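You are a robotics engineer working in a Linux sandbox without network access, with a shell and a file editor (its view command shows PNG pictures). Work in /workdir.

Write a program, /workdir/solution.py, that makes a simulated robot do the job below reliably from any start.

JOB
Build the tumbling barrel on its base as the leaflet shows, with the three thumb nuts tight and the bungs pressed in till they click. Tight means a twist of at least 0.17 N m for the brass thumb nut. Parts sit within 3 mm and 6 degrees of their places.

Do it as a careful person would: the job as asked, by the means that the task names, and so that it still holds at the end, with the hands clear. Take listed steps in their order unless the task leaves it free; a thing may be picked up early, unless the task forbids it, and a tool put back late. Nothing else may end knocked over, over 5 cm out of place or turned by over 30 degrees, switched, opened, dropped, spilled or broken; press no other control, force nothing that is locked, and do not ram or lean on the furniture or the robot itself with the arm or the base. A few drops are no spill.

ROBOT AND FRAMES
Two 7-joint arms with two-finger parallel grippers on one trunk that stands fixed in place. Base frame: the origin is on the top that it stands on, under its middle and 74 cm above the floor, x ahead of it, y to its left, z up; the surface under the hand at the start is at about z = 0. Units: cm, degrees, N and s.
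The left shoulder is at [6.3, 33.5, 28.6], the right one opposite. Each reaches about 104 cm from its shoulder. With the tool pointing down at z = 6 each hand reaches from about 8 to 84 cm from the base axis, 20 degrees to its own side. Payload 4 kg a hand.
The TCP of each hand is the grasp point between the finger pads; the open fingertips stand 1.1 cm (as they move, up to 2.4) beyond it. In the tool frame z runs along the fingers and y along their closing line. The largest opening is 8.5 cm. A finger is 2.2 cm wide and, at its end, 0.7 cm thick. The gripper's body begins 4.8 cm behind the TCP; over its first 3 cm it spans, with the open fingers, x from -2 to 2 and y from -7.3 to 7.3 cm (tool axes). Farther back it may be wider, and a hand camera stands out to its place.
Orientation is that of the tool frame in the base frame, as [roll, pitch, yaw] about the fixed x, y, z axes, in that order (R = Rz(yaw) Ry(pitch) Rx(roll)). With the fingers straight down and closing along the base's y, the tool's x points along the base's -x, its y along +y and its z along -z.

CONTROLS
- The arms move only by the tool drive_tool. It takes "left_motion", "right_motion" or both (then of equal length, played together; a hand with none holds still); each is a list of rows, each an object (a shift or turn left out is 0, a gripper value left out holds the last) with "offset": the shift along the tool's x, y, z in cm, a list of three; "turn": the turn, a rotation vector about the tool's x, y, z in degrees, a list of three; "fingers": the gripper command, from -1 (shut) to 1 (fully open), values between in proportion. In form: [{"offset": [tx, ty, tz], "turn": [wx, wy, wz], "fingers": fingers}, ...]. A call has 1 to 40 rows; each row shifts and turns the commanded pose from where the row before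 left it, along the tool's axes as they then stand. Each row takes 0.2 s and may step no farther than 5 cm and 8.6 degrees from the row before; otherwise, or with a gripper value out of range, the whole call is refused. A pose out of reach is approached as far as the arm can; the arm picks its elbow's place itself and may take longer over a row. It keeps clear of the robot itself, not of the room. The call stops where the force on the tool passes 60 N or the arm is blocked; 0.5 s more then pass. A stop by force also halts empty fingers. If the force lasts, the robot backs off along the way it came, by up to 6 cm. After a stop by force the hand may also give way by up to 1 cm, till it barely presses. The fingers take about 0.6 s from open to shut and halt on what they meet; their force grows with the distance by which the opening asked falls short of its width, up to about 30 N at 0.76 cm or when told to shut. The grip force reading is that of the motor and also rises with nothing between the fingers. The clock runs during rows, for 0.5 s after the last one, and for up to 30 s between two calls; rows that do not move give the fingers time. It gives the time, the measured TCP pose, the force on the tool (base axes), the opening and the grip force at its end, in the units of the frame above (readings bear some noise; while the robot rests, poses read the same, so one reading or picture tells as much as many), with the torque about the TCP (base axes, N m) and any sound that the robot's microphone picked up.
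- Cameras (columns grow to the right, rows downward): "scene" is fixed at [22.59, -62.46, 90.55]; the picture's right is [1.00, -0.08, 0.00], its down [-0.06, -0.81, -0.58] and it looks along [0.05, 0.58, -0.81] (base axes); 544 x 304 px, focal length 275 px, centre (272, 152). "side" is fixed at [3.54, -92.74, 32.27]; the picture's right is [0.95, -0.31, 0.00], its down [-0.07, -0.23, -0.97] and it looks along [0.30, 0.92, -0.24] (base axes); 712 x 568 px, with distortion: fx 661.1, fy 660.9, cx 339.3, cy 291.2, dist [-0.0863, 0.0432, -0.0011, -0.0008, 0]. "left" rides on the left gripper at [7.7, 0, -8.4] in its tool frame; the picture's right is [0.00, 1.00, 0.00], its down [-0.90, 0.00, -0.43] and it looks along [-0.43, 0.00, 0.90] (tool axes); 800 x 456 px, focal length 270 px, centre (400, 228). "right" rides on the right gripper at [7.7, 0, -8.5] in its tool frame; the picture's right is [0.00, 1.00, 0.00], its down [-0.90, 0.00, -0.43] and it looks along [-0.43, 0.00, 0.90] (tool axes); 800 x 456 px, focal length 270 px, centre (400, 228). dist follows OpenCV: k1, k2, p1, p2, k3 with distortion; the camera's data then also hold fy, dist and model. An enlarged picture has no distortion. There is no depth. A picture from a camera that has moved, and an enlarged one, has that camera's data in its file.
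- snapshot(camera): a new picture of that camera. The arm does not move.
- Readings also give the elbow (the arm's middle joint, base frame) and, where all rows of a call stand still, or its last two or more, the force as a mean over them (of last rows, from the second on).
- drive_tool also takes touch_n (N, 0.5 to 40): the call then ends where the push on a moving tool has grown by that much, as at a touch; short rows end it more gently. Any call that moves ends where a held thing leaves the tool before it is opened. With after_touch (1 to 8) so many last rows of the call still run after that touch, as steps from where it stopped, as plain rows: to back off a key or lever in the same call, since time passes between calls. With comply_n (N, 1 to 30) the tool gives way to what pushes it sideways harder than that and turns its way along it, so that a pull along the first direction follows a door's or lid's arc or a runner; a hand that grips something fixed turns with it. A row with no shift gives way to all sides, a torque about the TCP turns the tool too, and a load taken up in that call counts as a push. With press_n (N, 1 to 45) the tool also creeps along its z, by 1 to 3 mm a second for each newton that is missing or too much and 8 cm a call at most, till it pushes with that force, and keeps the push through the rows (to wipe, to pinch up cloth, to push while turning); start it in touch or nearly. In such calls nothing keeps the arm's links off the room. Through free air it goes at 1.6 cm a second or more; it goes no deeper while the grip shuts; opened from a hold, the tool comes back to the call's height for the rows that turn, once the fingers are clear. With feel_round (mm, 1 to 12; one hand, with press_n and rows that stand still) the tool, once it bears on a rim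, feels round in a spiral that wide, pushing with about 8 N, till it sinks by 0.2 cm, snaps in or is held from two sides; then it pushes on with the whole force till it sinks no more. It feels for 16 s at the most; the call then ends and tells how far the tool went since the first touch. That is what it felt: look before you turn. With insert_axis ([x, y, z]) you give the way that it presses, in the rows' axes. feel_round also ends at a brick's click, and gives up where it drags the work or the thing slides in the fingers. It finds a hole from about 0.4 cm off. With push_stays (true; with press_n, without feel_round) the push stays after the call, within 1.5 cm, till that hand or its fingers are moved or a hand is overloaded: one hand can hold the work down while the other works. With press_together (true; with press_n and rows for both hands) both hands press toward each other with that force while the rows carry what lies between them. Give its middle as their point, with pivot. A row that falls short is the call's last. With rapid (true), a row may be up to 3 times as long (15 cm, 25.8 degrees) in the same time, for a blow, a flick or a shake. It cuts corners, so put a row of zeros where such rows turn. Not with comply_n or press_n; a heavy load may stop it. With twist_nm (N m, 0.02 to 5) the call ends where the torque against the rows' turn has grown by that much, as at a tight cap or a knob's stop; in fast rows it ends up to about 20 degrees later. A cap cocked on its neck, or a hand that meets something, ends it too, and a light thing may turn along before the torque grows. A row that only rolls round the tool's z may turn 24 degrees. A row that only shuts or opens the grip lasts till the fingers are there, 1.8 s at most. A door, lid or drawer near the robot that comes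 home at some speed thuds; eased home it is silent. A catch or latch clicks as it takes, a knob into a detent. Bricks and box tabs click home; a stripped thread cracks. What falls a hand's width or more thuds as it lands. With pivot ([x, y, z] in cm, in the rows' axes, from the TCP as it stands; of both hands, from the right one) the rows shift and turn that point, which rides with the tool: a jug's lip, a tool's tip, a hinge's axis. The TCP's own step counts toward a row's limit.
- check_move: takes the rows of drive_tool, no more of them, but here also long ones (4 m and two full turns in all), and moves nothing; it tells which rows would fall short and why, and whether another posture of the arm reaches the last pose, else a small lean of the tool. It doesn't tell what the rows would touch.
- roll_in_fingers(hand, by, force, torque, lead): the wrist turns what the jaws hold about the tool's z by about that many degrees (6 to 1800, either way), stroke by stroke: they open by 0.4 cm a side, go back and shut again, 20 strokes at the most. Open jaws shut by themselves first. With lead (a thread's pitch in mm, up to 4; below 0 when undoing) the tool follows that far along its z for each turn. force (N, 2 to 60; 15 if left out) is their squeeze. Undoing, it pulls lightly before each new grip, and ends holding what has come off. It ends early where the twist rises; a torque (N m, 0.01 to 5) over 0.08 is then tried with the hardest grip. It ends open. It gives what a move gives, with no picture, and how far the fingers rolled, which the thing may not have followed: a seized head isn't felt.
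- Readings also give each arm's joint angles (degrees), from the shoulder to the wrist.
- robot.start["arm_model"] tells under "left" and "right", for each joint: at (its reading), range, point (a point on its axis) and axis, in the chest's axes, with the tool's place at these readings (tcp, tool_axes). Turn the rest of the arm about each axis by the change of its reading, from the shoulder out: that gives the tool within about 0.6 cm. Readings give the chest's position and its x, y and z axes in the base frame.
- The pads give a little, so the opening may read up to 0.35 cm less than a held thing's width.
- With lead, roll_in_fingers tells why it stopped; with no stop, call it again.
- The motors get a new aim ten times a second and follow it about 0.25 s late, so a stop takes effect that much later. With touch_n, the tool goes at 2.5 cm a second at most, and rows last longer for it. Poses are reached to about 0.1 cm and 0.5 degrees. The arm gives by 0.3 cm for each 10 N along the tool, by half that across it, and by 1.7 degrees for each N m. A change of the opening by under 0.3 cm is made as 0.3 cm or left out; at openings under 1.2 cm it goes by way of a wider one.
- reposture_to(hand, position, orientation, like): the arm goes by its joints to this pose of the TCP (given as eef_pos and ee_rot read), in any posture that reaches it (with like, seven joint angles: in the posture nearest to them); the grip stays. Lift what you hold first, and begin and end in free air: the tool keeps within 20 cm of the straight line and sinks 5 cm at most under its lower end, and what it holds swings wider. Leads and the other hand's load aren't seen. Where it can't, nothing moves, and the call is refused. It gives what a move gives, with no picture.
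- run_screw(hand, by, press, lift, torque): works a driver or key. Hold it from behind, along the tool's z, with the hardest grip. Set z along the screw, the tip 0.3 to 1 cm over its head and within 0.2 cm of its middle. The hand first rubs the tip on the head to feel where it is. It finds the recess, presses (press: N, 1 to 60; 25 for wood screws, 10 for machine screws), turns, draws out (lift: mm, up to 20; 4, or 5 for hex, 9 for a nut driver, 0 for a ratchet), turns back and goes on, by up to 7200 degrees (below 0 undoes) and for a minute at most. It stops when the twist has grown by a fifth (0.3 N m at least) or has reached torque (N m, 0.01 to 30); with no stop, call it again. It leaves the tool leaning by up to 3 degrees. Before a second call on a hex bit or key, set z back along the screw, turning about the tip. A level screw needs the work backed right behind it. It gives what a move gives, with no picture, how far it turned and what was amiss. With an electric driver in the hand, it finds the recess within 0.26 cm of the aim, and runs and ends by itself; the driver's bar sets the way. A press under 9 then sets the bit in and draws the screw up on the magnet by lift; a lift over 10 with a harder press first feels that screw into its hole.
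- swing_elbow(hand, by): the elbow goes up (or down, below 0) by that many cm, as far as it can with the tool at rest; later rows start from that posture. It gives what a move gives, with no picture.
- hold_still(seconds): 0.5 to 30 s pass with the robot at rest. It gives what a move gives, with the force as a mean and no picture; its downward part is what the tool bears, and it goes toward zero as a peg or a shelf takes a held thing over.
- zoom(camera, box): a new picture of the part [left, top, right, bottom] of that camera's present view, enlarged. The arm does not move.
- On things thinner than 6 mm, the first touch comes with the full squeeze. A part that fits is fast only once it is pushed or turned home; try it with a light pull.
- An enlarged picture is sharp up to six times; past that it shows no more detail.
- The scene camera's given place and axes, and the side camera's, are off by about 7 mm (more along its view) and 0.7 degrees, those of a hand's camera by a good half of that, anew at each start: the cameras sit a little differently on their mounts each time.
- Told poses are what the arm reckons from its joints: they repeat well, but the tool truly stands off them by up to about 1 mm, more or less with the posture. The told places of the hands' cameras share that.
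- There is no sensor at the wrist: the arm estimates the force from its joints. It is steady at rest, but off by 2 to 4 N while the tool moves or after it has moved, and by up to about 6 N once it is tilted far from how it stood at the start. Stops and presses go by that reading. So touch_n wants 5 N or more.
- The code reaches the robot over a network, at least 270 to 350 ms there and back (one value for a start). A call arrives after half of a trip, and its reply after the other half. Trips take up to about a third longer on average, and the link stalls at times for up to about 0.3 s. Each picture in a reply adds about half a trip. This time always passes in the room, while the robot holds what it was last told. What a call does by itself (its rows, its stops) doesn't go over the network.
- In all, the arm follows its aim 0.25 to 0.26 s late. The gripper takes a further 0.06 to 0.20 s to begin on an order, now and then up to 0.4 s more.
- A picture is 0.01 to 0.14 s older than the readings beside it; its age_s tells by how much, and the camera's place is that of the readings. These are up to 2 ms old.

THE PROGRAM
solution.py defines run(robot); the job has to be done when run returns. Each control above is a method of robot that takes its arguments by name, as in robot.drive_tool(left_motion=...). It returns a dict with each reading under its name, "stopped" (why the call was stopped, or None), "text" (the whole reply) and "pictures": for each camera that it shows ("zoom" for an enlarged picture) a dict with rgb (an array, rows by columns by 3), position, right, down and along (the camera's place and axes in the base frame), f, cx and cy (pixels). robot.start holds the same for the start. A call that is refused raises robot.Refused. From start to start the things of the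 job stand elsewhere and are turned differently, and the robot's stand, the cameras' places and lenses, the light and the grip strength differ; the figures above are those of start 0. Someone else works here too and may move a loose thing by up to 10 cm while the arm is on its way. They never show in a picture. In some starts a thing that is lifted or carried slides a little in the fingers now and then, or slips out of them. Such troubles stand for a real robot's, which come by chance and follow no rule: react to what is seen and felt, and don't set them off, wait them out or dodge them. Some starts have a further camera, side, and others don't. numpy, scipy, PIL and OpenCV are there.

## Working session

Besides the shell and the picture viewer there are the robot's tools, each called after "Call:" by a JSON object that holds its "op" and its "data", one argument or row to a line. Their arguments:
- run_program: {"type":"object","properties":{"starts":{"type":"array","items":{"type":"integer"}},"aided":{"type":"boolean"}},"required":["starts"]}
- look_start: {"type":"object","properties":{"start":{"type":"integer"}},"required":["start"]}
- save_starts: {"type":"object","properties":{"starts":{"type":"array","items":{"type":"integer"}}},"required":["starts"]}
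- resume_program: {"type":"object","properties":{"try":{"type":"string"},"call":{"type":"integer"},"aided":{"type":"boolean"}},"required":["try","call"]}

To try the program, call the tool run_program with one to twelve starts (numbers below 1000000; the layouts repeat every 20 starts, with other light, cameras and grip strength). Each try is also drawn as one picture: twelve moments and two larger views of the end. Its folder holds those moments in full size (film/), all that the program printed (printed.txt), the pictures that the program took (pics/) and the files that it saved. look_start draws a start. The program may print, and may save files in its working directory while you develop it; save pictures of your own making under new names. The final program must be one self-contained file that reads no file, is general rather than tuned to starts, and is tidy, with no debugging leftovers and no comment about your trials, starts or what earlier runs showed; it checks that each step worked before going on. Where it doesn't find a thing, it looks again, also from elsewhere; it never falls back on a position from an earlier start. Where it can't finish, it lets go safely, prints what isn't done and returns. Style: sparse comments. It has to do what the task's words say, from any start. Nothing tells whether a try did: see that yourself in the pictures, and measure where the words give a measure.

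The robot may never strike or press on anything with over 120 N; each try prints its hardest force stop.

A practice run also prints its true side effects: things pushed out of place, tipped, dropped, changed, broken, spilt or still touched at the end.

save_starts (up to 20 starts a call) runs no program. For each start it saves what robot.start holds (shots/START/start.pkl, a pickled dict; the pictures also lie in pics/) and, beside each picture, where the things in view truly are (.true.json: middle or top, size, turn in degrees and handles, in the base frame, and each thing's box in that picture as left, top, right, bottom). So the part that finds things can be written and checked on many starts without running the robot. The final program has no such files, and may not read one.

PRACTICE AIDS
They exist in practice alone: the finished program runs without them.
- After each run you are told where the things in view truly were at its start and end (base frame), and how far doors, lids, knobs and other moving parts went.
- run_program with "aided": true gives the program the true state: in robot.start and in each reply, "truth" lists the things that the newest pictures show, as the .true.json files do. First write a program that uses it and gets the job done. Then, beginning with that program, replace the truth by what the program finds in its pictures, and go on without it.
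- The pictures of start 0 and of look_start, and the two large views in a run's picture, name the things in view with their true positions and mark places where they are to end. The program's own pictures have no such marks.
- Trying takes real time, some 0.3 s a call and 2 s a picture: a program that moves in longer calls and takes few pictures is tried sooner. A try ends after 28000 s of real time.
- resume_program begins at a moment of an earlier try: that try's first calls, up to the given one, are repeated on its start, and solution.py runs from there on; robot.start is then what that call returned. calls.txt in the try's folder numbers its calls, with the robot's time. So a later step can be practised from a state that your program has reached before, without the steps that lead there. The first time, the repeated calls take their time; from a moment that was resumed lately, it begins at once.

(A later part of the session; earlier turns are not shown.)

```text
truly, at the start (base frame, cm): wooden stave middle [26.5, 18.0, 5.6], turned -90.0 degrees; wooden stave middle [30.5, 18.0, 5.6], turned -90.0 degrees; wooden stave middle [34.5, 18.0, 5.6], turned -90.0 degrees; wooden stave middle [38.5, 18.0, 5.6], turned -90.0 degrees; wooden stave middle [42.5, 18.0, 5.6], turned -90.0 degrees; wooden stave middle [46.5, 18.0, 5.6], turned -90.0 degrees; blue vane middle [26.5, 27.5, 5.5], turned -90.0 degrees; blue vane middle [31.0, 27.5, 5.5], turned -90.0 degrees; blue vane middle [35.5, 27.5, 5.5], turned -90.0 degrees; six-sided axle middle [44.0, 27.5, 7.6], turned -90.0 degrees; spacer tube middle [29.5, 34.4, 5.6], turned -90.0 degrees; spacer tube middle [36.5, 34.4, 5.6], turned -90.0 degrees; spacer tube middle [43.5, 34.4, 5.6], turned -90.0 degrees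; green end plate middle [27.0, -23.6, 1.9], turned 176.0 degrees; brass thumb nut middle [63.0, -27.1, 0.8], turned 7.0 degrees; orange bung middle [49.7, 1.0, 1.2], turned -91.0 degrees
truly, at the end (base frame, cm): wooden stave middle [26.5, 18.0, 5.6], turned -90.0 degrees; wooden stave middle [30.5, 18.0, 5.6], turned -90.0 degrees; wooden stave middle [34.5, 18.0, 5.6], turned -90.0 degrees; wooden stave middle [38.5, 18.0, 5.6], turned -90.0 degrees; wooden stave middle [42.5, 18.0, 5.6], turned -90.0 degrees; wooden stave middle [46.5, 18.0, 5.6], turned -90.0 degrees; blue vane middle [26.5, 27.5, 5.5], turned -90.0 degrees; blue vane middle [31.0, 27.5, 5.5], turned -90.0 degrees; blue vane middle [35.5, 27.5, 5.5], turned -90.0 degrees; six-sided axle middle [44.0, 27.5, 7.6], turned -90.0 degrees; spacer tube middle [29.5, 34.4, 5.6], turned -90.0 degrees; spacer tube middle [36.5, 34.4, 5.6], turned -90.0 degrees; spacer tube middle [43.5, 34.4, 5.6], turned -90.0 degrees; green end plate middle [27.0, -23.6, 1.9], turned 176.0 degrees; brass thumb nut middle [63.0, -27.1, 0.8], turned 7.0 degrees; orange bung middle [49.7, 1.0, 1.2], turned -91.0 degrees
 stave', 'centre': [26.5, 18.0, 5.6], 'size': [6.8, 0.8, 10.0], 'yaw': -90.0, 'tilt': 0, 'foot_top_z': [0.6, 10.6]}, {'name': 'wooden stave', 'centre': [30.5, 18.0, 5.6], 'size': [6.8, 0.8, 10.0], 'yaw': -90.0, 'tilt': 0, 'foot_top_z': [0.6, 10.6]}, {'name': 'wooden stave', 'centre'
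B [36.5  0.   0. ]
  #1 7 l drive 33  [26.46 57.56 35.61] [179.7  -0.1  50. ] F [ 1.3 -0.5 -1.1] op 8.53 q [ 53   2 109  98  -2  83   6] 
  #2 13 l repos 0  [26.54 57.53 35.56] [179.7   0.   50. ] F [ 0.8  0.2 -0.4] op 8.53 q [-25   0  26  97   0  82   1] 
  #3 19 r drive 23  [ 38.81 -10.08  41.64] [-179.7   -8.1   17.5] F [-0.3 -0.3  0.2] op 0.0 q [ 33   6  -4  80   3  86 -20] 
  #5 22 r drive 7  [ 45.96 -33.02  41.59] [-179.9   -8.1    0.2] F [-0.8 -1.8 -1.7] op 0.0 q [10  6 12 81 -2 85  2] 
  #7 25 r drive 8  [ 36.6  -58.75  41.65] [-180.    -8.   -19.8] F [ 0.6 -0.6 -0.2] op 0.0 q [-17   6  30  81  -7  86  27] 
  #9 31 r drive 22  [36.47  0.03 22.  ] [-179.8   -0.1  137.3] F [ 0.6  0.2 -0.2] op 8.47 q [ 36  25 -15  92   7  64  84] 
  #11 35 r drive 14  [36.5  -0.01 14.96] [-180.     5.1   47.4] F [-0.3 -0.8 -0.9] op 8.47 q [51 32  6 94 -3 59  3] 
  #13 39 r drive 15  [36.52  0.04 22.05] [-180.     0.1  -42.6] F [-0.3 -1.4 -0.8] op 8.47 q [ 66  25  28  94 -13  64 -78] 
  #15 42 r drive 7  [36.48 -0.02 17.08] [179.8 -10.1   2.4] F [-0.9 -0.6 -1.2] op 8.47 q [ 66  24  19 106   0  45 -47] 
  #17 47 r drive 18  [36.45 22.01 26.12] [-180.    -0.2  121.2] F [ 0.3 -1.8 -1.4] op 8.47 q [ 57  49 -12  40   9  91  56] 
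  #19 54 r drive 30  [ 26.49 -57.47  35.67] [-179.8   -0.2  -50. ] F [ 1.2 -0.5 -1.5] op 8.47 q [-17   0  34  97   0  82   1] 
  #20 59 l drive 19  [36.5  -0.11 22.03] [-179.9   -0.1   42.7] F [ 0.8 -0.5 -0.6] op 8.53 q [ 44  24  -5  93   2  64 -92] 
  #22 64 l drive 14  [36.53 -0.05 15.02] [180.    5.1 -47.2] F [ 2.2 -0.3 -0.5] op 8.53 q [ 32  34 -24  93  15  61 -13] 
  #24 68 l drive 15  [36.58 -0.08 22.04] [-180.     0.  -137.2] F [ 0.6 -1.2 -1.4] op 8.53 q [ 15  32 -50  92  26  68  66] 
  #26 71 l drive 7  [36.54 -0.01 17.09] [-180.    -9.9  -92.1] F [ 0.1 -1.4 -0.7] op 8.53 q [ 14  29 -40 104  16  46  32] 
  #28 76 l drive 20  [36.54 21.99 26.11] [179.7   0.   40.1] F [-0.1 -1.1 -1.6] op 8.53 q [  9   6 -12 110   1  64 -61] 
  #30 81 l drive 15  [36.55 30.04 26.07] [-179.9   -0.1  -65.5] F [ 1.  -3.1 -0.9] op 8.53 q [ -6   3 -12 112   1  64  59] 
  #32 85 l drive 16  [26.59 57.46 35.65] [180.   -0.2  50.3] F [-0.4 -0.8  0.1] op 8.53 q [-32   0  18  97   0  82   0]

start 26: the program ran to its end; ended at 83 s after 33 calls; force stops 0; side effects: none; picture: runs/014_start26/film.png
truly, at the start (base frame, cm): wooden stave middle [26.5, 8.0, 5.6], turned -90.0 degrees; wooden stave middle [30.5, 8.0, 5.6], turned -90.0 degrees; wooden stave middle [34.5, 8.0, 5.6], turned -90.0 degrees; wooden stave middle [38.5, 8.0, 5.6], turned -90.0 degrees; wooden stave middle [42.5, 8.0, 5.6], turned -90.0 degrees; wooden stave middle [46.5, 8.0, 5.6], turned -90.0 degrees; blue vane middle [26.5, 17.5, 5.5], turned -90.0 degrees; blue vane middle [31.0, 17.5, 5.5], turned -90.0 degrees; blue vane middle [35.5, 17.5, 5.5], turned -90.0 degrees; six-sided axle middle [44.0, 17.5, 7.6], turned -90.0 degrees; spacer tube middle [29.5, 24.4, 5.6], turned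 -90.0 degrees; spacer tube middle [36.5, 24.4, 5.6], turned -90.0 degrees; spacer tube middle [43.5, 24.4, 5.6], turned -90.0 degrees; green end plate middle [23.0, -31.4, 1.9], turned 3.0 degrees; brass thumb nut middle [60.3, -43.8, 0.8], turned 153.0 degrees; orange bung middle [56.5, -56.5, 1.2], turned 33.0 degrees
truly, at the end (base frame, cm): wooden stave middle [26.5, 8.0, 5.6], turned -90.0 degrees; wooden stave middle [30.5, 8.0, 5.6], turned -90.0 degrees; wooden stave middle [34.5, 8.0, 5.6], turned -90.0 degrees; wooden stave middle [38.5, 8.0, 5.6], turned -90.0 degrees; wooden stave middle [42.5, 8.0, 5.6], turned -90.0 degrees; wooden stave middle [46.5, 8.0, 5.6], turned -90.0 degrees; blue vane middle [26.5, 17.5, 5.5], turned -90.0 degrees; blue vane middle [31.0, 17.5, 5.5], turned -90.0 degrees; blue vane middle [35.5, 17.5, 5.5], turned -90.0 degrees; six-sided axle middle [44.0, 17.5, 7.6], turned -90.0 degrees; spacer tube middle [29.5, 24.4, 5.6], turned -90.0 degrees; spacer tube middle [36.5, 24.4, 5.6], turned -90.0 degrees; spacer tube middle [43.5, 24.4, 5.6], turned -90.0 degrees; green end plate middle [23.0, -31.4, 1.9], turned 3.0 degrees; brass thumb nut middle [60.3, -43.8, 0.8], turned 153.0 degrees; orange bung middle [56.5, -56.5, 1.2], turned 33.0 degrees
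'name': 'wooden stave', 'centre': [26.5, 8.0, 5.6], 'size': [6.8, 0.8, 10.0], 'yaw': -90.0, 'tilt': 0, 'foot_top_z': [0.6, 10.6]}, {'name': 'wooden stave', 'centre': [30.5, 8.0, 5.6], 'size': [6.8, 0.8, 10.0], 'yaw': -90.0, 'tilt': 0, 'foot_top_z': [0.6, 10.6]}, {'name': 'wooden stave', 'centre': 
B [ 36.5 -10.    0. ]
  #1 7 l drive 33  [26.5  57.44 35.58] [179.8  -0.1  50.3] F [ 1.5  0.  -0.3] op 8.51 q [-44   1   6  97   0  82   0] 
  #2 13 r drive 24  [38.73 -9.99 41.52] [179.8  -8.   17.4] F [ 0.5  0.9 -0.4] op 0.0 q [ 29   7 -10  80   4  86 -21] 
  #4 16 r drive 7  [ 45.98 -33.03  41.59] [-179.8   -7.9   -0.1] F [-0.5  0.6  0.5] op 0.0 q [ 5  6  6 81 -1 85  1] 
  #6 19 r drive 8  [ 36.59 -58.71  41.57] [-179.8   -8.   -20.1] F [-0.1  1.   0. ] op 0.0 q [-21   6  25  81  -6  86  26] 
  #8 24 r drive 20  [36.56 -9.99 22.01] [179.9   0.  127. ] F [0.6 0.8 2. ] op 8.51 q [ 23  17 -18 105   6  59  84] 
  #10 28 r drive 14  [36.5  -9.98 14.9 ] [179.9   5.3  36.8] F [0.7 2.2 0.8] op 8.51 q [ 36  25   0 107   0  53   0] 
  #12 32 r drive 15  [36.51 -9.96 22.01] [180.    0.  -53.1] F [ 1.1  0.9 -0.8] op 8.51 q [ 52  16  18 106  -6  59 -84] 
  #14 35 r drive 7  [36.5  -9.96 17.01] [179.8 -10.1  -8.1] F [0.5 1.4 0.2] op 8.51 q [ 52  16  11 117   7  41 -55] 
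  #16 40 r drive 18  [36.46 12.04 25.96] [179.9   0.  115.9] F [-0.7 -0.2  1.4] op 8.51 q [ 46  36 -19  67  11  79  52] 
  #18 45 r drive 16  [36.53 20.04 26.02] [-179.9    0.1    0. ] F [0.3 1.3 0.5] op 8.51 q [ 62  45   6  48  -4  88 -58] 
  #20 52 r drive 28  [ 26.55 -57.48  35.48] [-179.9    0.   -50. ] F [0.1 1.1 0.3] op 8.51 q [-16   0  35  98   0  82   1] 
  #21 57 l drive 24  [ 36.53 -10.08  21.95] [-180.     0.    35.5] F [0.4 0.1 1.3] op 8.51 q [ 43  35 -20  76  12  71 -99] 
  #23 61 l drive 14  [ 36.56 -10.07  14.96] [-180.     5.1  -54.5] F [0.4 0.5 2.3] op 8.51 q [ 34  48 -40  75  29  73 -21] 
  #25 66 l drive 15  [36.56 -9.98 22.01] [-179.9   -0.1 -144.5] F [ 0.   0.3 -0.2] op 8.51 q [ 24  48 -64  75  42  81  59] 
  #27 68 l drive 7  [ 36.57 -10.    17.09] [-180.    -9.8  -99.6] F [-1.3  1.4  0.3] op 8.51 q [ 19  44 -56  88  35  59  19] 
  #29 73 l drive 19  [36.56 11.97 26.05] [179.9  -0.3  25.4] F [-0.2  0.8  1.3] op 8.51 q [ 10  14 -31 102   8  66 -68] 
  #31 78 l drive 15  [36.63 20.03 26.05] [179.9  -0.2 -83. ] F [-1.1 -1.1 -1.5] op 8.51 q [-19  11 -48 107   9  66  50] 
  #33 83 l drive 19  [26.59 57.51 35.56] [179.8   0.   50. ] F [ 0.9  0.9 -0.1] op 8.51 q [-56   1  -5  96   0  82   0]

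start 27: the program ran to its end; ended at 84 s after 33 calls; force stops 0; side effects: none; picture: runs/014_start27/film.png
truly, at the start (base frame, cm): wooden stave middle [26.5, -2.0, 5.6], turned -90.0 degrees; wooden stave middle [30.5, -2.0, 5.6], turned -90.0 degrees; wooden stave middle [34.5, -2.0, 5.6], turned -90.0 degrees; wooden stave middle [38.5, -2.0, 5.6], turned -90.0 degrees; wooden stave middle [42.5, -2.0, 5.6], turned -90.0 degrees; wooden stave middle [46.5, -2.0, 5.6], turned -90.0 degrees; blue vane middle [26.5, 7.5, 5.5], turned -90.0 degrees; blue vane middle [31.0, 7.5, 5.5], turned -90.0 degrees; blue vane middle [35.5, 7.5, 5.5], turned -90.0 degrees; six-sided axle middle [44.0, 7.5, 7.6], turned -90.0 degrees; spacer tube middle [29.5, 14.4, 5.6], turned -90.0 degrees; spacer tube middle [36.5, 14.4, 5.6], turned -90.0 degrees; spacer tube middle [43.5, 14.4, 5.6], turned -90.0 degrees; green end plate middle [25.6, -44.6, 1.9], turned -10.0 degrees; brass thumb nut middle [53.3, -53.4, 0.8], turned -54.0 degrees; orange bung middle [49.3, -31.0, 1.4], turned 0.0 degrees
truly, at the end (base frame, cm): wooden stave middle [26.5, -2.0, 5.6], turned -90.0 degrees; wooden stave middle [30.5, -2.0, 5.6], turned -90.0 degrees; wooden stave middle [34.5, -2.0, 5.6], turned -90.0 degrees; wooden stave middle [38.5, -2.0, 5.6], turned -90.0 degrees; wooden stave middle [42.5, -2.0, 5.6], turned -90.0 degrees; wooden stave middle [46.5, -2.0, 5.6], turned -90.0 degrees; blue vane middle [26.5, 7.5, 5.5], turned -90.0 degrees; blue vane middle [31.0, 7.5, 5.5], turned -90.0 degrees; blue vane middle [35.5, 7.5, 5.5], turned -90.0 degrees; six-sided axle middle [44.0, 7.5, 7.6], turned -90.0 degrees; spacer tube middle [29.5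, 14.4, 5.6], turned -90.0 degrees; spacer tube middle [36.5, 14.4, 5.6], turned -90.0 degrees; spacer tube middle [43.5, 14.4, 5.6], turned -90.0 degrees; green end plate middle [25.6, -44.6, 1.9], turned -10.0 degrees; brass thumb nut middle [53.3, -53.4, 0.8], turned -54.0 degrees; orange bung middle [49.3, -31.0, 1.4], turned 0.0 degrees
, -2.0, 5.6], 'size': [6.8, 0.8, 10.0], 'yaw': -90.0, 'tilt': 0, 'foot_top_z': [0.6, 10.6]}, {'name': 'wooden stave', 'centre': [30.5, -2.0, 5.6], 'size': [6.8, 0.8, 10.0], 'yaw': -90.0, 'tilt': 0, 'foot_top_z': [0.6, 10.6]}, {'name': 'wooden stave', 'centre'
B [ 36.5 -20.    0. ]
  #1 7 l drive 33  [26.56 57.44 35.63] [-180.    -0.2   49.9] F [ 0.1 -3.  -0.6] op 8.51 q [-43   1   8  97   0  82   0] 
  #2 13 r drive 24  [ 38.79 -10.04  41.55] [179.9  -8.   17.6] F [0.4 0.2 0. ] op 0.0 q [ 15   8 -26  80   6  86 -23] 
  #4 16 r drive 7  [ 45.94 -33.03  41.57] [-180.    -8.     0.1] F [-1.   0.9 -0.6] op 0.0 q [-8  6 -9 81  1 85 -1] 
  #6 19 r drive 8  [ 36.63 -58.74  41.58] [-179.8   -7.9  -20.2] F [0.7 1.4 0.3] op 0.0 q [-34   6  10  80  -4  86  24] 
  #8 24 r drive 19  [ 36.45 -20.04  21.99] [179.9   0.  113. ] F [ 0.6 -1.   0.2] op 8.48 q [ -2  11 -29 113   6  57  83] 
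  #10 28 r drive 14  [ 36.38 -20.    14.99] [-180.     5.2   22.8] F [-1.4  0.2  0.8] op 8.48 q [ 13  20 -12 116   5  50  -6] 
  #12 33 r drive 15  [ 36.43 -19.97  22.  ] [-180.     0.3  -67. ] F [-0.6  0.  -1.5] op 8.48 q [ 23   9   1 114   0  57 -89] 
  #14 36 r drive 7  [ 36.38 -19.93  17.01] [179.9  -9.9 -22. ] F [-0.3  0.5  0.3] op 8.48 q [ 26  11  -5 125  14  39 -64] 
  #16 41 r drive 19  [36.43  2.03 26.06] [-179.9    0.   108.9] F [-1.  -0.7  0.7] op 8.48 q [ 27  27 -35  85  16  73  46] 
  #18 45 r drive 16  [36.46  9.99 26.  ] [179.8  -0.1  -5.3] F [-0.3 -0.1  1.1] op 8.48 q [ 51  32  -6  72   4  77 -63] 
  #20 51 r drive 23  [ 26.46 -57.47  35.7 ] [179.9  -0.2 -50.1] F [-1.1  1.7 -0.6] op 8.48 q [-24   0  26  97   0  82   0] 
  #21 58 l drive 29  [ 36.48 -20.04  22.08] [-179.9    0.    29.8] F [ 0.8 -1.1  0.3] op 8.51 q [ 54  47 -16  53  11  82 -96] 
  #23 62 l drive 14  [ 36.51 -20.02  15.1 ] [180.    4.9 -60.1] F [ 0.2 -1.3 -0.1] op 8.51 q [ 48  56 -32  51  26  83 -13] 
  #25 66 l drive 15  [ 36.59 -20.03  22.12] [-180.     0.1 -150.2] F [-1.8 -1.8 -1. ] op 8.51 q [ 42  54 -50  52  38  88  71] 
  #27 69 l drive 7  [ 36.58 -19.96  17.18] [-179.8  -10.  -105.2] F [ 0.3 -0.8 -0.5] op 8.51 q [ 35  50 -45  69  30  65  28] 
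  #29 74 l drive 18  [36.61  1.97 26.11] [180.   -0.1  14.4] F [-0.6 -0.5 -1. ] op 8.51 q [ 32  21 -19  90   7  70 -66] 
  #31 79 l drive 16  [36.62  9.98 26.09] [179.9   0.2 -97.1] F [-0.4 -0.9  0.1] op 8.51 q [  4  18 -43  99  13  68  46] 
  #33 84 l drive 20  [26.65 57.51 35.66] [-180.     0.    49.8] F [-0.3 -1.7  1.1] op 8.51 q [-45   1   5  96   0  83   0]

start 28: the program ran to its end; ended at 88 s after 35 calls; force stops 0; side effects: none; picture: runs/014_start28/film.png
truly, at the start (base frame, cm): wooden stave middle [21.5, 8.0, 5.6], turned -90.0 degrees; wooden stave middle [25.5, 8.0, 5.6], turned -90.0 degrees; wooden stave middle [29.5, 8.0, 5.6], turned -90.0 degrees; wooden stave middle [33.5, 8.0, 5.6], turned -90.0 degrees; wooden stave middle [37.5, 8.0, 5.6], turned -90.0 degrees; wooden stave middle [41.5, 8.0, 5.6], turned -90.0 degrees; blue vane middle [21.5, 17.5, 5.5], turned -90.0 degrees; blue vane middle [26.0, 17.5, 5.5], turned -90.0 degrees; blue vane middle [30.5, 17.5, 5.5], turned -90.0 degrees; six-sided axle middle [39.0, 17.5, 7.6], turned -90.0 degrees; spacer tube middle [24.5, 24.4, 5.6], turned -90.0 degrees; spacer tube middle [31.5, 24.4, 5.6], turned -90.0 degrees; spacer tube middle [38.5, 24.4, 5.6], turned -90.0 degrees; green end plate middle [26.8, -33.1, 1.9], turned 97.0 degrees; brass thumb nut middle [51.1, -35.2, 0.8], turned 47.0 degrees; orange bung middle [47.6, -55.5, 1.2], turned -34.0 degrees
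truly, at the end (base frame, cm): wooden stave middle [21.5, 8.0, 5.6], turned -90.0 degrees; wooden stave middle [25.5, 8.0, 5.6], turned -90.0 degrees; wooden stave middle [29.5, 8.0, 5.6], turned -90.0 degrees; wooden stave middle [33.5, 8.0, 5.6], turned -90.0 degrees; wooden stave middle [37.5, 8.0, 5.6], turned -90.0 degrees; wooden stave middle [41.5, 8.0, 5.6], turned -90.0 degrees; blue vane middle [21.5, 17.5, 5.5], turned -90.0 degrees; blue vane middle [26.0, 17.5, 5.5], turned -90.0 degrees; blue vane middle [30.5, 17.5, 5.5], turned -90.0 degrees; six-sided axle middle [39.0, 17.5, 7.6], turned -90.0 degrees; spacer tube middle [24.5, 24.4, 5.6], turned -90.0 degrees; spacer tube middle [31.5, 24.4, 5.6], turned -90.0 degrees; spacer tube middle [38.5, 24.4, 5.6], turned -90.0 degrees; green end plate middle [26.8, -33.1, 1.9], turned 97.0 degrees; brass thumb nut middle [51.1, -35.2, 0.8], turned 47.0 degrees; orange bung middle [47.6, -55.5, 1.2], turned -34.0 degrees
me': 'wooden stave', 'centre': 
B [ 31.5 -10.    0. ]
  #1 7 l drive 31  [26.56 57.53 35.67] [-179.9    0.    50. ] F [ 0.  -1.1 -0.4] op 8.53 q [-59   1  -9  96   0  83   0] 
  #2 12 r drive 23  [ 38.79 -10.05  41.55] [180.   -8.   17.7] F [ 1.7 -0.8 -0.2] op 0.0 q [  3   9 -41  80  10  86 -26] 
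  #3 15 r repos 0  [ 38.77 -10.07  41.59] [180.   -7.9  17.8] F [ 0.  -1.  -1.4] op 0.0 q [ 35   6  -2  80   3  86 -19] 
  #5 18 r drive 7  [ 45.97 -33.05  41.53] [180.   -7.9   0.2] F [ 0.1  0.  -0.2] op 0.0 q [12  6 14 81 -2 85  2] 
  #7 21 r drive 8  [ 36.63 -58.7   41.55] [179.9  -8.2 -20.3] F [ 1.8 -0.7  0.6] op 0.0 q [-15   6  32  82  -7  86  26] 
  #9 27 r drive 21  [31.49 -9.98 22.04] [179.8   0.  132. ] F [ 0.2 -0.3 -0.4] op 8.53 q [ 31  11 -13 112   3  57  87] 
  #11 31 r drive 14  [31.48 -9.98 14.91] [-180.     5.    41.9] F [0.2 0.  1.5] op 8.53 q [ 42  21   1 114   0  50   0] 
  #13 36 r drive 15  [31.47 -9.96 21.97] [179.9   0.  -48.2] F [ 0.6 -1.4 -0.4] op 8.53 q [ 56  11  17 112  -4  58 -86] 
  #15 38 r drive 7  [31.45 -9.99 16.99] [179.9  -9.9  -2.9] F [-0.4  0.9  0. ] op 8.53 q [ 57  12  10 124   9  39 -58] 
  #17 44 r drive 18  [31.5  12.05 26.02] [179.8   0.1 120.6] F [ 0.3 -1.2  0. ] op 8.53 q [ 50  32 -18  74  10  76  53] 
  #19 48 r drive 16  [31.49 20.14 25.97] [-179.9    0.2    4.4] F [0.2 0.2 0.3] op 8.53 q [ 68  41  10  55  -6  84 -56] 
  #21 55 r drive 28  [ 26.63 -57.44  35.45] [-179.8   -0.1  -49.9] F [1.8 0.6 0.8] op 8.53 q [-11   0  40  98   0  82   1] 
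  #22 61 l drive 23  [31.41 -9.94 21.88] [-179.9   -0.1   30.7] F [ 0.5 -0.8 -0.2] op 8.53 q [  38   35  -36   82   21   70 -107] 
  #24 65 l drive 14  [31.36 -9.87 14.87] [-179.9    5.   -59.6] F [-1.5 -0.5  1.1] op 8.53 q [ 31  50 -54  82  39  74 -30] 
  #25 66 l drive 1  [ 31.56 -10.02  15.  ] [-180.    5.  -59.] F [-0.9 -0.6 -1.2] op 8.53 q [ 31  50 -54  82  39  74 -30] 
  #27 70 l drive 15  [ 31.59 -10.09  22.06] [-180.    -0.1 -149.2] F [ 0.5  0.1 -0.7] op 8.53 q [ 23  53 -79  81  52  87  50] 
  #29 73 l drive 7  [ 31.59 -10.08  17.09] [ 179.9  -10.1 -104.1] F [0.  0.1 1.1] op 8.53 q [ 16  50 -72  94  48  64   8] 
  #31 79 l drive 19  [31.5  12.   26.08] [180.    0.2  20.6] F [0.7 0.  0. ] op 8.53 q [ -7  12 -54 108  11  66 -72] 
  #33 83 l drive 15  [31.52 20.02 26.1 ] [180.    0.1 -86.8] F [ 0.9 -0.6 -2.1] op 8.53 q [-47  18 -90 114  19  68  36] 
  #35 88 l drive 19  [26.49 57.52 35.64] [-179.9   -0.1   50.2] F [ 0.5 -0.8  0. ] op 8.53 q [-108    5  -62   95    4   83   -5]

start 29: the program ran to its end; ended at 90 s after 34 calls; force stops 0; side effects: none; picture: runs/014_start29/film.png
truly, at the start (base frame, cm): wooden stave middle [21.5, -7.0, 5.6], turned -90.0 degrees; wooden stave middle [25.5, -7.0, 5.6], turned -90.0 degrees; wooden stave middle [29.5, -7.0, 5.6], turned -90.0 degrees; wooden stave middle [33.5, -7.0, 5.6], turned -90.0 degrees; wooden stave middle [37.5, -7.0, 5.6], turned -90.0 degrees; wooden stave middle [41.5, -7.0, 5.6], turned -90.0 degrees; blue vane middle [21.5, 2.5, 5.5], turned -90.0 degrees; blue vane middle [26.0, 2.5, 5.5], turned -90.0 degrees; blue vane middle [30.5, 2.5, 5.5], turned -90.0 degrees; six-sided axle middle [39.0, 2.5, 7.6], turned -90.0 degrees; spacer tube middle [24.5, 9.4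, 5.6], turned -90.0 degrees; spacer tube middle [31.5, 9.4, 5.6], turned -90.0 degrees; spacer tube middle [38.5, 9.4, 5.6], turned -90.0 degrees; green end plate middle [15.6, -52.0, 1.9], turned 63.0 degrees; brass thumb nut middle [35.6, -47.7, 0.8], turned 175.0 degrees; orange bung middle [58.1, -60.5, 1.2], turned 1.0 degrees
truly, at the end (base frame, cm): wooden stave middle [21.5, -7.0, 5.6], turned -90.0 degrees; wooden stave middle [25.5, -7.0, 5.6], turned -90.0 degrees; wooden stave middle [29.5, -7.0, 5.6], turned -90.0 degrees; wooden stave middle [33.5, -7.0, 5.6], turned -90.0 degrees; wooden stave middle [37.5, -7.0, 5.6], turned -90.0 degrees; wooden stave middle [41.5, -7.0, 5.6], turned -90.0 degrees; blue vane middle [21.5, 2.5, 5.5], turned -90.0 degrees; blue vane middle [26.0, 2.5, 5.5], turned -90.0 degrees; blue vane middle [30.5, 2.5, 5.5], turned -90.0 degrees; six-sided axle middle [39.0, 2.5, 7.6], turned -90.0 degrees; spacer tube middle [24.5, 9.4, 5.6], turned -90.0 degrees; spacer tube middle [31.5, 9.4, 5.6], turned -90.0 degrees; spacer tube middle [38.5, 9.4, 5.6], turned -90.0 degrees; green end plate middle [15.6, -52.0, 1.9], turned 63.0 degrees; brass thumb nut middle [35.6, -47.7, 0.8], turned 175.0 degrees; orange bung middle [58.1, -60.5, 1.2], turned 1.0 degrees
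en stave', 'centre': [25.5, -7.0, 5.6], 'size': [6.8, 0.8, 10.0], 'yaw': -90.0, 'tilt': 0, 'foot_top_z': [0.6, 10.6]}, {'name': 'wooden stave', 'centre'
B [ 31.5 -25.    0. ]
  #1 7 l drive 31  [26.55 57.53 35.48] [179.7  -0.1  50. ] F [-0.7  0.1  0.3] op 8.53 q [-22   0  29  97   0  82   1] 
  #2 13 r drive 27  [ 38.8  -10.03  41.62] [179.8  -8.   17.5] F [-0.2  0.6  1.1] op 0.0 q [ 61   6  28  81   0  86 -16] 
  #4 16 r drive 7  [ 46.02 -33.02  41.61] [-180.    -7.9    0.1] F [ 0.2  0.1 -0.6] op 0.0 q [39  6 46 82 -6 86  6] 
  #5 19 r repos 0  [ 46.   -33.    41.52] [179.9  -7.9   0.1] F [-0.3 -0.4  0.7] op 0.0 q [ 2  6  2 81  0 85  0] 
  #7 23 r drive 8  [ 36.63 -58.76  41.54] [-179.8   -8.   -20. ] F [-0.2  0.1 -0.6] op 0.0 q [-24   6  21  81  -6  86  26] 
  #9 28 r drive 18  [ 31.47 -24.98  22.01] [179.9  -0.1 107.5] F [-1.1 -0.7  0.6] op 8.5 q [  6   1 -11 123   0  56  90] 
  #11 32 r drive 14  [ 31.44 -25.    14.95] [-180.     5.    17.3] F [-0.8 -0.2  0.1] op 8.5 q [ 12  13  -6 127   2  46  -2] 
  #13 37 r drive 15  [ 31.48 -24.96  22.04] [180.    0.2 -72.8] F [-0.9 -0.2  0.8] op 8.5 q [ 15   1  -2 123   0  56 -90] 
  #15 40 r drive 7  [ 31.45 -24.96  17.  ] [179.9  -9.8 -27.6] F [-1.3  2.6  0.8] op 8.5 q [ 20   3  -7 134  14  38 -65] 
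  #17 45 r drive 20  [31.49 -2.9  26.  ] [-179.8   -0.2  109.8] F [-1.7 -1.2  0.1] op 8.5 q [ 27  17 -30  98   9  68  51] 
  #19 50 r drive 16  [31.51  5.04 26.07] [180.   -0.1  -3.9] F [0.2 0.  0.5] op 8.5 q [ 51  23  -7  87   3  71 -63] 
  #21 55 r drive 21  [ 26.4  -57.44  35.57] [-179.7   -0.1  -50. ] F [0.5 0.1 1.2] op 8.5 q [-20   0  31  98   0  82   1] 
  #22 63 l drive 31  [ 31.49 -24.95  21.95] [-179.7   -0.2   23.7] F [0.1 0.8 0.4] op 8.53 q [ 68  50   5  45  -4  85 -88] 
  #24 67 l drive 14  [ 31.56 -24.95  15.01] [-179.9    4.9  -66.3] F [-0.7  1.   0.2] op 8.53 q [ 62  57 -12  44  10  84  -4] 
  #26 72 l drive 15  [ 31.56 -24.94  21.95] [ 179.8    0.  -156.3] F [-0.7  1.1 -0.5] op 8.53 q [ 57  52 -28  45  22  87  80] 
  #28 75 l drive 7  [ 31.56 -24.87  17.03] [ 179.9  -10.2 -111.3] F [-0.2 -1.5 -0.4] op 8.53 q [ 52  48 -23  64  11  64  41] 
  #30 80 l drive 18  [31.54 -2.86 25.97] [-179.9   -0.1    5.4] F [-0.3 -0.2 -0.9] op 8.53 q [ 58  20   5  90  -2  69 -58] 
  #32 84 l drive 16  [31.55  5.08 26.  ] [ 180.    -0.1 -107.7] F [ 1.  -0.2 -0.9] op 8.53 q [ 35  13 -16 101   4  66  56] 
  #34 90 l drive 22  [26.57 57.52 35.65] [179.8  -0.2  49.9] F [-0.6 -0.1  0.6] op 8.53 q [-18   0  33  97   0  82   1]

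start 30: the program ran to its end; ended at 83 s after 33 calls; force stops 0; side effects: none; picture: runs/014_start30/film.png
truly, at the start (base frame, cm): wooden stave middle [26.5, 13.0, 5.6], turned -90.0 degrees; wooden stave middle [30.5, 13.0, 5.6], turned -90.0 degrees; wooden stave middle [34.5, 13.0, 5.6], turned -90.0 degrees; wooden stave middle [38.5, 13.0, 5.6], turned -90.0 degrees; wooden stave middle [42.5, 13.0, 5.6], turned -90.0 degrees; wooden stave middle [46.5, 13.0, 5.6], turned -90.0 degrees; blue vane middle [26.5, 22.5, 5.5], turned -90.0 degrees; blue vane middle [31.0, 22.5, 5.5], turned -90.0 degrees; blue vane middle [35.5, 22.5, 5.5], turned -90.0 degrees; six-sided axle middle [44.0, 22.5, 7.6], turned -90.0 degrees; spacer tube middle [29.5, 29.4, 5.6], turned -90.0 degrees; spacer tube middle [36.5, 29.4, 5.6], turned -90.0 degrees; spacer tube middle [43.5, 29.4, 5.6], turned -90.0 degrees; green end plate middle [30.9, -27.3, 1.9], turned -5.0 degrees; brass thumb nut middle [56.4, -32.4, 0.8], turned -137.0 degrees; orange bung middle [32.9, -54.3, 1.2], turned -130.0 degrees
truly, at the end (base frame, cm): wooden stave middle [26.5, 13.0, 5.6], turned -90.0 degrees; wooden stave middle [30.5, 13.0, 5.6], turned -90.0 degrees; wooden stave middle [34.5, 13.0, 5.6], turned -90.0 degrees; wooden stave middle [38.5, 13.0, 5.6], turned -90.0 degrees; wooden stave middle [42.5, 13.0, 5.6], turned -90.0 degrees; wooden stave middle [46.5, 13.0, 5.6], turned -90.0 degrees; blue vane middle [26.5, 22.5, 5.5], turned -90.0 degrees; blue vane middle [31.0, 22.5, 5.5], turned -90.0 degrees; blue vane middle [35.5, 22.5, 5.5], turned -90.0 degrees; six-sided axle middle [44.0, 22.5, 7.6], turned -90.0 degrees; spacer tube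 middle [29.5, 29.4, 5.6], turned -90.0 degrees; spacer tube middle [36.5, 29.4, 5.6], turned -90.0 degrees; spacer tube middle [43.5, 29.4, 5.6], turned -90.0 degrees; green end plate middle [30.9, -27.3, 1.9], turned -5.0 degrees; brass thumb nut middle [56.4, -32.4, 0.8], turned -137.0 degrees; orange bung middle [32.9, -54.3, 1.2], turned -130.0 degrees
26.5, 13.0, 5.6], 'size': [6.8, 0.8, 10.0], 'yaw': -90.0, 'tilt': 0, 'foot_top_z': [0.6, 10.6]}, {'name': 'wooden stave', 'centre': [30.5, 13.0, 5.6], 'size': [6.8, 0.8, 10.0], 'yaw': -90.0, 'tilt': 0, 'foot_top_z': [0.6, 10.6]}, {'name': 'wooden stave', 'centre'
B [36.5 -5.   0. ]
  #1 7 l drive 32  [26.59 57.53 35.67] [179.9   0.   50.1] F [ 0.9 -0.2 -1.4] op 8.53 q [-76   2 -26  96   1  83  -1] 
  #2 13 r drive 23  [ 38.84 -10.05  41.61] [-179.9   -7.9   17.5] F [-0.2 -0.8 -1.4] op 0.0 q [ 18   7 -22  80   6  86 -22] 
  #4 15 r drive 7  [ 46.01 -33.04  41.64] [-179.8   -7.9   -0.2] F [-0.7 -0.1  0.2] op 0.0 q [-5  6 -5 80  0 86  0] 
  #6 18 r drive 8  [ 36.61 -58.76  41.63] [-179.9   -8.   -20.1] F [-0.8  0.6 -1.4] op 0.0 q [-30   6  14  81  -5  86  24] 
  #8 24 r drive 21  [36.46 -4.98 22.  ] [180.    0.  132.4] F [-0.6 -0.8 -1.3] op 8.53 q [ 20  23 -31  99  13  62  77] 
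  #10 28 r drive 14  [36.51 -5.   14.95] [-180.     5.3   42.9] F [ 0.5 -1.6 -0.5] op 8.53 q [ 36  29 -10 101   5  56  -5] 
  #12 32 r drive 15  [36.51 -4.96 22.01] [-179.9   -0.1  -47.5] F [-0.3 -1.6 -1.1] op 8.53 q [ 49  19   9 100  -3  61 -87] 
  #14 35 r drive 7  [36.51 -4.97 17.04] [179.7 -10.   -2.5] F [-0.8 -0.6  0.5] op 8.53 q [ 50  20   2 111  11  43 -58] 
  #16 40 r drive 18  [36.5  17.03 25.96] [-179.8   -0.1  118.7] F [-1.  -1.4 -0.7] op 8.53 q [ 46  44 -29  55  19  86  49] 
  #18 45 r drive 16  [36.48 25.01 25.91] [179.8   0.1   2.1] F [-0.4 -3.1 -2.1] op 8.53 q [ 61  55  -4  27   4  98 -61] 
  #20 52 r drive 31  [ 26.55 -57.52  35.66] [180.   -0.1 -49.9] F [-1.7 -1.1 -1.9] op 8.53 q [-28   0  22  97   0  82   1] 
  #21 57 l drive 21  [36.4  -5.   21.99] [180.    0.   38.6] F [ 0.5  1.8 -0.9] op 8.53 q [  26   35  -43   84   25   70 -110] 
  #23 62 l drive 14  [36.37 -4.94 14.94] [-179.9    5.   -51.5] F [-1.4 -0.3 -0.9] op 8.53 q [ 20  52 -62  85  44  76 -35] 
  #25 66 l drive 15  [36.42 -5.   22.01] [ 179.8    0.  -141.3] F [ 0.9  1.  -0.9] op 8.53 q [ 13  56 -85  84  55  90  46] 
  #27 69 l drive 7  [36.42 -4.91 17.  ] [-180.    -9.9  -96.6] F [ 0.1  1.1 -1.3] op 8.53 q [  5  54 -79  96  54  68   3] 
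  #29 74 l drive 19  [36.39 17.08 26.01] [179.9   0.1  32.3] F [ 0.8  0.  -2.1] op 8.53 q [-23  17 -63 106  17  67 -78] 
  #31 78 l drive 15  [36.47 25.1  26.07] [-180.    -0.3  -74.5] F [ 0.2 -0.6 -1.5] op 8.53 q [-48  38 -99 110  38  80  13] 
  #33 83 l drive 17  [26.53 57.64 35.66] [-180.     0.1   50. ] F [ 0.4  0.2 -1.6] op 8.53 q [-118   24  -96   94   24   89  -29]

start 31: the program ran to its end; ended at 82 s after 32 calls; force stops 0; side effects: none; picture: runs/014_start31/film.png
truly, at the start (base frame, cm): wooden stave middle [26.5, 18.0, 5.6], turned -90.0 degrees; wooden stave middle [30.5, 18.0, 5.6], turned -90.0 degrees; wooden stave middle [34.5, 18.0, 5.6], turned -90.0 degrees; wooden stave middle [38.5, 18.0, 5.6], turned -90.0 degrees; wooden stave middle [42.5, 18.0, 5.6], turned -90.0 degrees; wooden stave middle [46.5, 18.0, 5.6], turned -90.0 degrees; blue vane middle [26.5, 27.5, 5.5], turned -90.0 degrees; blue vane middle [31.0, 27.5, 5.5], turned -90.0 degrees; blue vane middle [35.5, 27.5, 5.5], turned -90.0 degrees; six-sided axle middle [44.0, 27.5, 7.6], turned -90.0 degrees; spacer tube middle [29.5, 34.4, 5.6], turned -90.0 degrees; spacer tube middle [36.5, 34.4, 5.6], turned -90.0 degrees; spacer tube middle [43.5, 34.4, 5.6], turned -90.0 degrees; green end plate middle [23.5, -25.3, 1.9], turned -1.0 degrees; brass thumb nut middle [41.3, -19.4, 0.8], turned 118.0 degrees; orange bung middle [27.2, -40.0, 1.2], turned 149.0 degrees
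truly, at the end (base frame, cm): wooden stave middle [26.5, 18.0, 5.6], turned -90.0 degrees; wooden stave middle [30.5, 18.0, 5.6], turned -90.0 degrees; wooden stave middle [34.5, 18.0, 5.6], turned -90.0 degrees; wooden stave middle [38.5, 18.0, 5.6], turned -90.0 degrees; wooden stave middle [42.5, 18.0, 5.6], turned -90.0 degrees; wooden stave middle [46.5, 18.0, 5.6], turned -90.0 degrees; blue vane middle [26.5, 27.5, 5.5], turned -90.0 degrees; blue vane middle [31.0, 27.5, 5.5], turned -90.0 degrees; blue vane middle [35.5, 27.5, 5.5], turned -90.0 degrees; six-sided axle middle [44.0, 27.5, 7.6], turned -90.0 degrees; spacer tube middle [29.5, 34.4, 5.6], turned -90.0 degrees; spacer tube middle [36.5, 34.4, 5.6], turned -90.0 degrees; spacer tube middle [43.5, 34.4, 5.6], turned -90.0 degrees; green end plate middle [23.5, -25.3, 1.9], turned -1.0 degrees; brass thumb nut middle [41.3, -19.4, 0.8], turned 118.0 degrees; orange bung middle [27.2, -40.0, 1.2], turned 149.0 degrees
en stave', 'centre': [26.5, 18.0, 5.6], 'size': [6.8, 0.8, 10.0], 'yaw': -90.0, 'tilt': 0, 'foot_top_z': [0.6, 10.6]}, {'name': 'wooden stave', 'centre': [30.5, 18.0, 5.6], 'size': [6.8, 0.8, 10.0], 'yaw': -90.0, 'tilt': 0, 'foot_top_z': [0.6, 10.6]}, {'name': 'wooden stave', 'centre'
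B [36.5  0.   0. ]
  #1 7 l drive 33  [26.51 57.56 35.61] [179.7  -0.3  50.3] F [-2.3 -0.7  2. ] op 8.53 q [-70   2 -20  96   0  82   0] 
  #2 13 r drive 24  [ 38.77 -10.1   41.58] [180.   -8.3  17.9] F [ 1.4  1.9 -1. ] op 0.0 q [ 44   6   9  81   2  85 -18] 
  #4 16 r drive 7  [ 45.98 -33.11  41.52] [-179.7   -7.9    0.1] F [ 0.5  2.1 -1. ] op 0.0 q [20  6 24 82 -3 85  4] 
  #6 19 r drive 8  [ 36.72 -58.75  41.54] [-179.9   -7.9  -19.9] F [1.3 0.7 0.3] op 0.0 q [-4  7 46 81 -9 87 29] 
  #7 22 r repos 0  [ 36.64 -58.72  41.63] [-179.9   -7.8  -19.9] F [-1.   0.3 -0.6] op 0.0 q [-38   6   5  80  -4  86  23] 
  #9 28 r drive 22  [36.48  0.01 21.99] [180.    0.  137.1] F [-0.1  0.6  0.3] op 8.53 q [ 20  30 -42  92  21  66  70] 
  #11 32 r drive 14  [36.47 -0.   14.96] [-180.     5.    47.6] F [0.9 1.2 0.1] op 8.53 q [ 36  33 -17  94  11  60  -9] 
  #13 36 r drive 15  [36.51  0.01 21.96] [-180.     0.1  -42.7] F [ 1.3 -0.4  0.3] op 8.53 q [ 49  24   3  93  -1  63 -88] 
  #15 39 r drive 7  [36.55  0.   17.08] [180.  -10.1   2.1] F [ 0.5  2.1 -0.6] op 8.53 q [ 50  24  -4 105  13  46 -60] 
  #17 44 r drive 18  [36.37 21.98 25.97] [-180.    -0.3  121.1] F [0.2 0.3 0.7] op 8.53 q [ 51  51 -32  41  24  92  50] 
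  #19 52 r drive 30  [ 26.47 -57.45  35.59] [-180.     0.   -50.2] F [ 1.3 -1.4  0. ] op 8.53 q [-38   1  12  97   0  82   0] 
  #20 56 l drive 19  [36.63  0.05 21.97] [179.7  -0.3  43. ] F [-1.  -0.4  0.7] op 8.53 q [  19   30  -43   92   22   66 -110] 
  #22 60 l drive 14  [36.63  0.02 14.94] [-179.8    5.   -47.2] F [-1.   0.5  0.9] op 8.53 q [ 13  47 -61  93  41  71 -36] 
  #24 65 l drive 15  [36.67  0.07 22.02] [ 179.9    0.2 -137.1] F [-2.3  1.4  2.8] op 8.53 q [  5  53 -86  91  53  86  43] 
  #26 67 l drive 7  [36.65  0.1  17.  ] [180.  -10.1 -91.9] F [-1.9  2.1  3.7] op 8.53 q [ -3  50 -80 104  52  63   1] 
  #28 73 l drive 20  [36.59 22.08 26.05] [179.9  -0.1  40.3] F [ 0.1 -0.6  3.1] op 8.53 q [-33  13 -62 108  13  66 -74] 
  #30 77 l drive 15  [36.6  30.05 26.02] [-179.8   -0.2  -65.3] F [0.4 0.4 1.2] op 8.53 q [-60  34 -98 111  35  77  17] 
  #32 82 l drive 16  [26.51 57.57 35.6 ] [180.    0.   50.3] F [-0.6  1.5  1.9] op 8.53 q [-120   19  -92   95   19   86  -23]
```

```bash
cd /workdir; ls runs | tail -13; cut -c1-220 runs/*start20/printed.txt
```

```text
013_start14
014_start20
014_start21
014_start22
014_start23
014_start24
014_start25
014_start26
014_start27
014_start28
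014_start29
014_start30
014_start31
<class 'list'> [{'name': 'wooden stave', 'centre': [21.5, 18.0, 5.6], 'size': [6.8, 0.8, 10.0], 'yaw': -90.0, 'tilt': 0, 'foot_top_z': [0.6, 10.6]}, {'name': 'wooden stave', 'centre': [25.5, 18.0, 5.6], 'size': [6.8, 0.8
B [31.5  0.   0. ]
  #1 4 l drive 19  [26.56 57.52 35.57] [179.8   0.1  50.2] F [-0.3 -2.  -1.9] op 8.53 q [-8  0 43 97  0 83  1] ['head pan, tilt: [-8.2, 68.0]']
  #2 8 l repos 0  [26.59 57.5  35.57] [-179.9   -0.3   50.3] F [-0.3 -1.9 -2.6] op 8.53 q [-8  0 43 98  0 82  0] ['head pan, tilt: [-8.2, 68.0]']
  #3 13 r drive 23  [ 38.81 -10.04  41.58] [179.9  -8.3  17.5] F [ 0.5  1.8 -1.4] op 0.0 q [ 53   6  19  81   1  86 -17] ['head pan, tilt: [-8.2, 68.0]']
  #5 16 r drive 7  [ 45.96 -33.02  41.57] [-179.9   -8.2    0. ] F [ 0.1  2.1 -0.7] op 0.0 q [33  6 38 82 -4 85  5] ['head pan, tilt: [-8.2, 68.0]']
  #7 19 r drive 8  [ 36.63 -58.68  41.62] [-180.    -8.   -19.9] F [2.  3.4 0.1] op 0.0 q [  5   8  57  82 -11  87  31] ['head pan, tilt: [-8.2, 68.0]']
  #8 22 r repos 0  [ 36.64 -58.76  41.58] [179.9  -8.1 -19.9] F [ 0.2  2.3 -1.4] op 0.0 q [-40   6   3  80  -3  86  23] ['head pan, tilt: [-8.2, 68.0]']
  #10 28 r drive 22  [31.52  0.04 21.95] [179.8   0.1 142.3] F [ 0.3 -1.1 -0.4] op 8.47 q [ 20  26 -46  98  21  64  70] ['head pan, tilt: [-8.2, 68.0]']
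  #12 32 r drive 14  [31.42  0.   14.98] [-179.8    5.    52.4] F [ 0.1  1.3 -1.3] op 8.47 q [ 38  30 -21 100  12  57 -11] ['head pan, tilt: [-8.2, 68.0]']
  #14 36 r drive 15  [31.47  0.04 21.99] [-179.9    0.1  -37.8] F [ 0.1  0.3 -2.1] op 8.47 q [ 51  20  -2  99   0  61 -90] ['head pan, tilt: [-8.2, 68.0]']
  #16 39 r drive 7  [31.48 -0.01 16.97] [180.  -10.    7.3] F [0.  0.2 1.2] op 8.47 q [ 52  20  -8 111  16  44 -62] ['head pan, tilt: [-8.2, 68.0]']
  #18 44 r drive 18  [31.45 22.04 26.05] [179.8   0.1 125.2] F [ 1.9 -1.6 -1.7] op 8.47 q [ 52  48 -35  49  26  89  47] ['head pan, tilt: [-8.2, 68.0]']
  #20 51 r drive 29  [ 26.52 -57.56  35.56] [179.9  -0.2 -49.9] F [ 1.2  0.9 -1.7] op 8.47 q [-39   1  12  97   0  82   1] ['head pan, tilt: [-8.2, 68.0]']
  #21 55 l drive 18  [31.5  -0.05 21.97] [-179.9    0.    37.9] F [-0.3 -0.7 -2.3] op 8.53 q [ 57  20   7  99  -3  61 -87] ['head pan, tilt: [-8.2, 68.0]']
  #23 60 l drive 14  [31.51 -0.03 14.93] [180.    4.9 -52.3] F [-1.2 -0.5 -1.2] op 8.53 q [ 43  29 -13 100   7  56  -7] ['head pan, tilt: [-8.2, 68.0]']
  #25 64 l drive 15  [31.53 -0.   22.  ] [-180.     0.  -142.1] F [ 0.5 -0.9 -1.5] op 8.53 q [ 27  24 -35  98  15  63  75] ['head pan, tilt: [-8.2, 68.0]']
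  #27 66 l drive 7  [31.55 -0.03 16.99] [180.   -9.9 -97. ] F [ 0.1 -0.9 -2.7] op 8.53 q [ 26  23 -26 110   4  42  44] ['head pan, tilt: [-8.2, 68.0]']
  #29 72 l drive 20  [31.53 21.92 26.02] [-179.9   -0.1   36.8] F [-0.2 -0.6 -2.5] op 8.53 q [ 20   0  -4 116   0  64 -60] ['head pan, tilt: [-8.2, 68.0]']
  #31 76 l drive 15  [31.54 30.02 25.99] [-180.    -0.3  -66.7] F [ 0.4 -0.9 -0.9] op 8.53 q [ 14  -4   7 120   0  64  60] ['head pan, tilt: [-8.2, 68.0]']
  #33 81 l drive 16  [26.5  57.53 35.58] [179.8   0.1  50.3] F [ 0.  -0.4 -1.4] op 8.53 q [-17   0  34  97   0  82   1] ['head pan, tilt: [-8.2, 68.0]']
```

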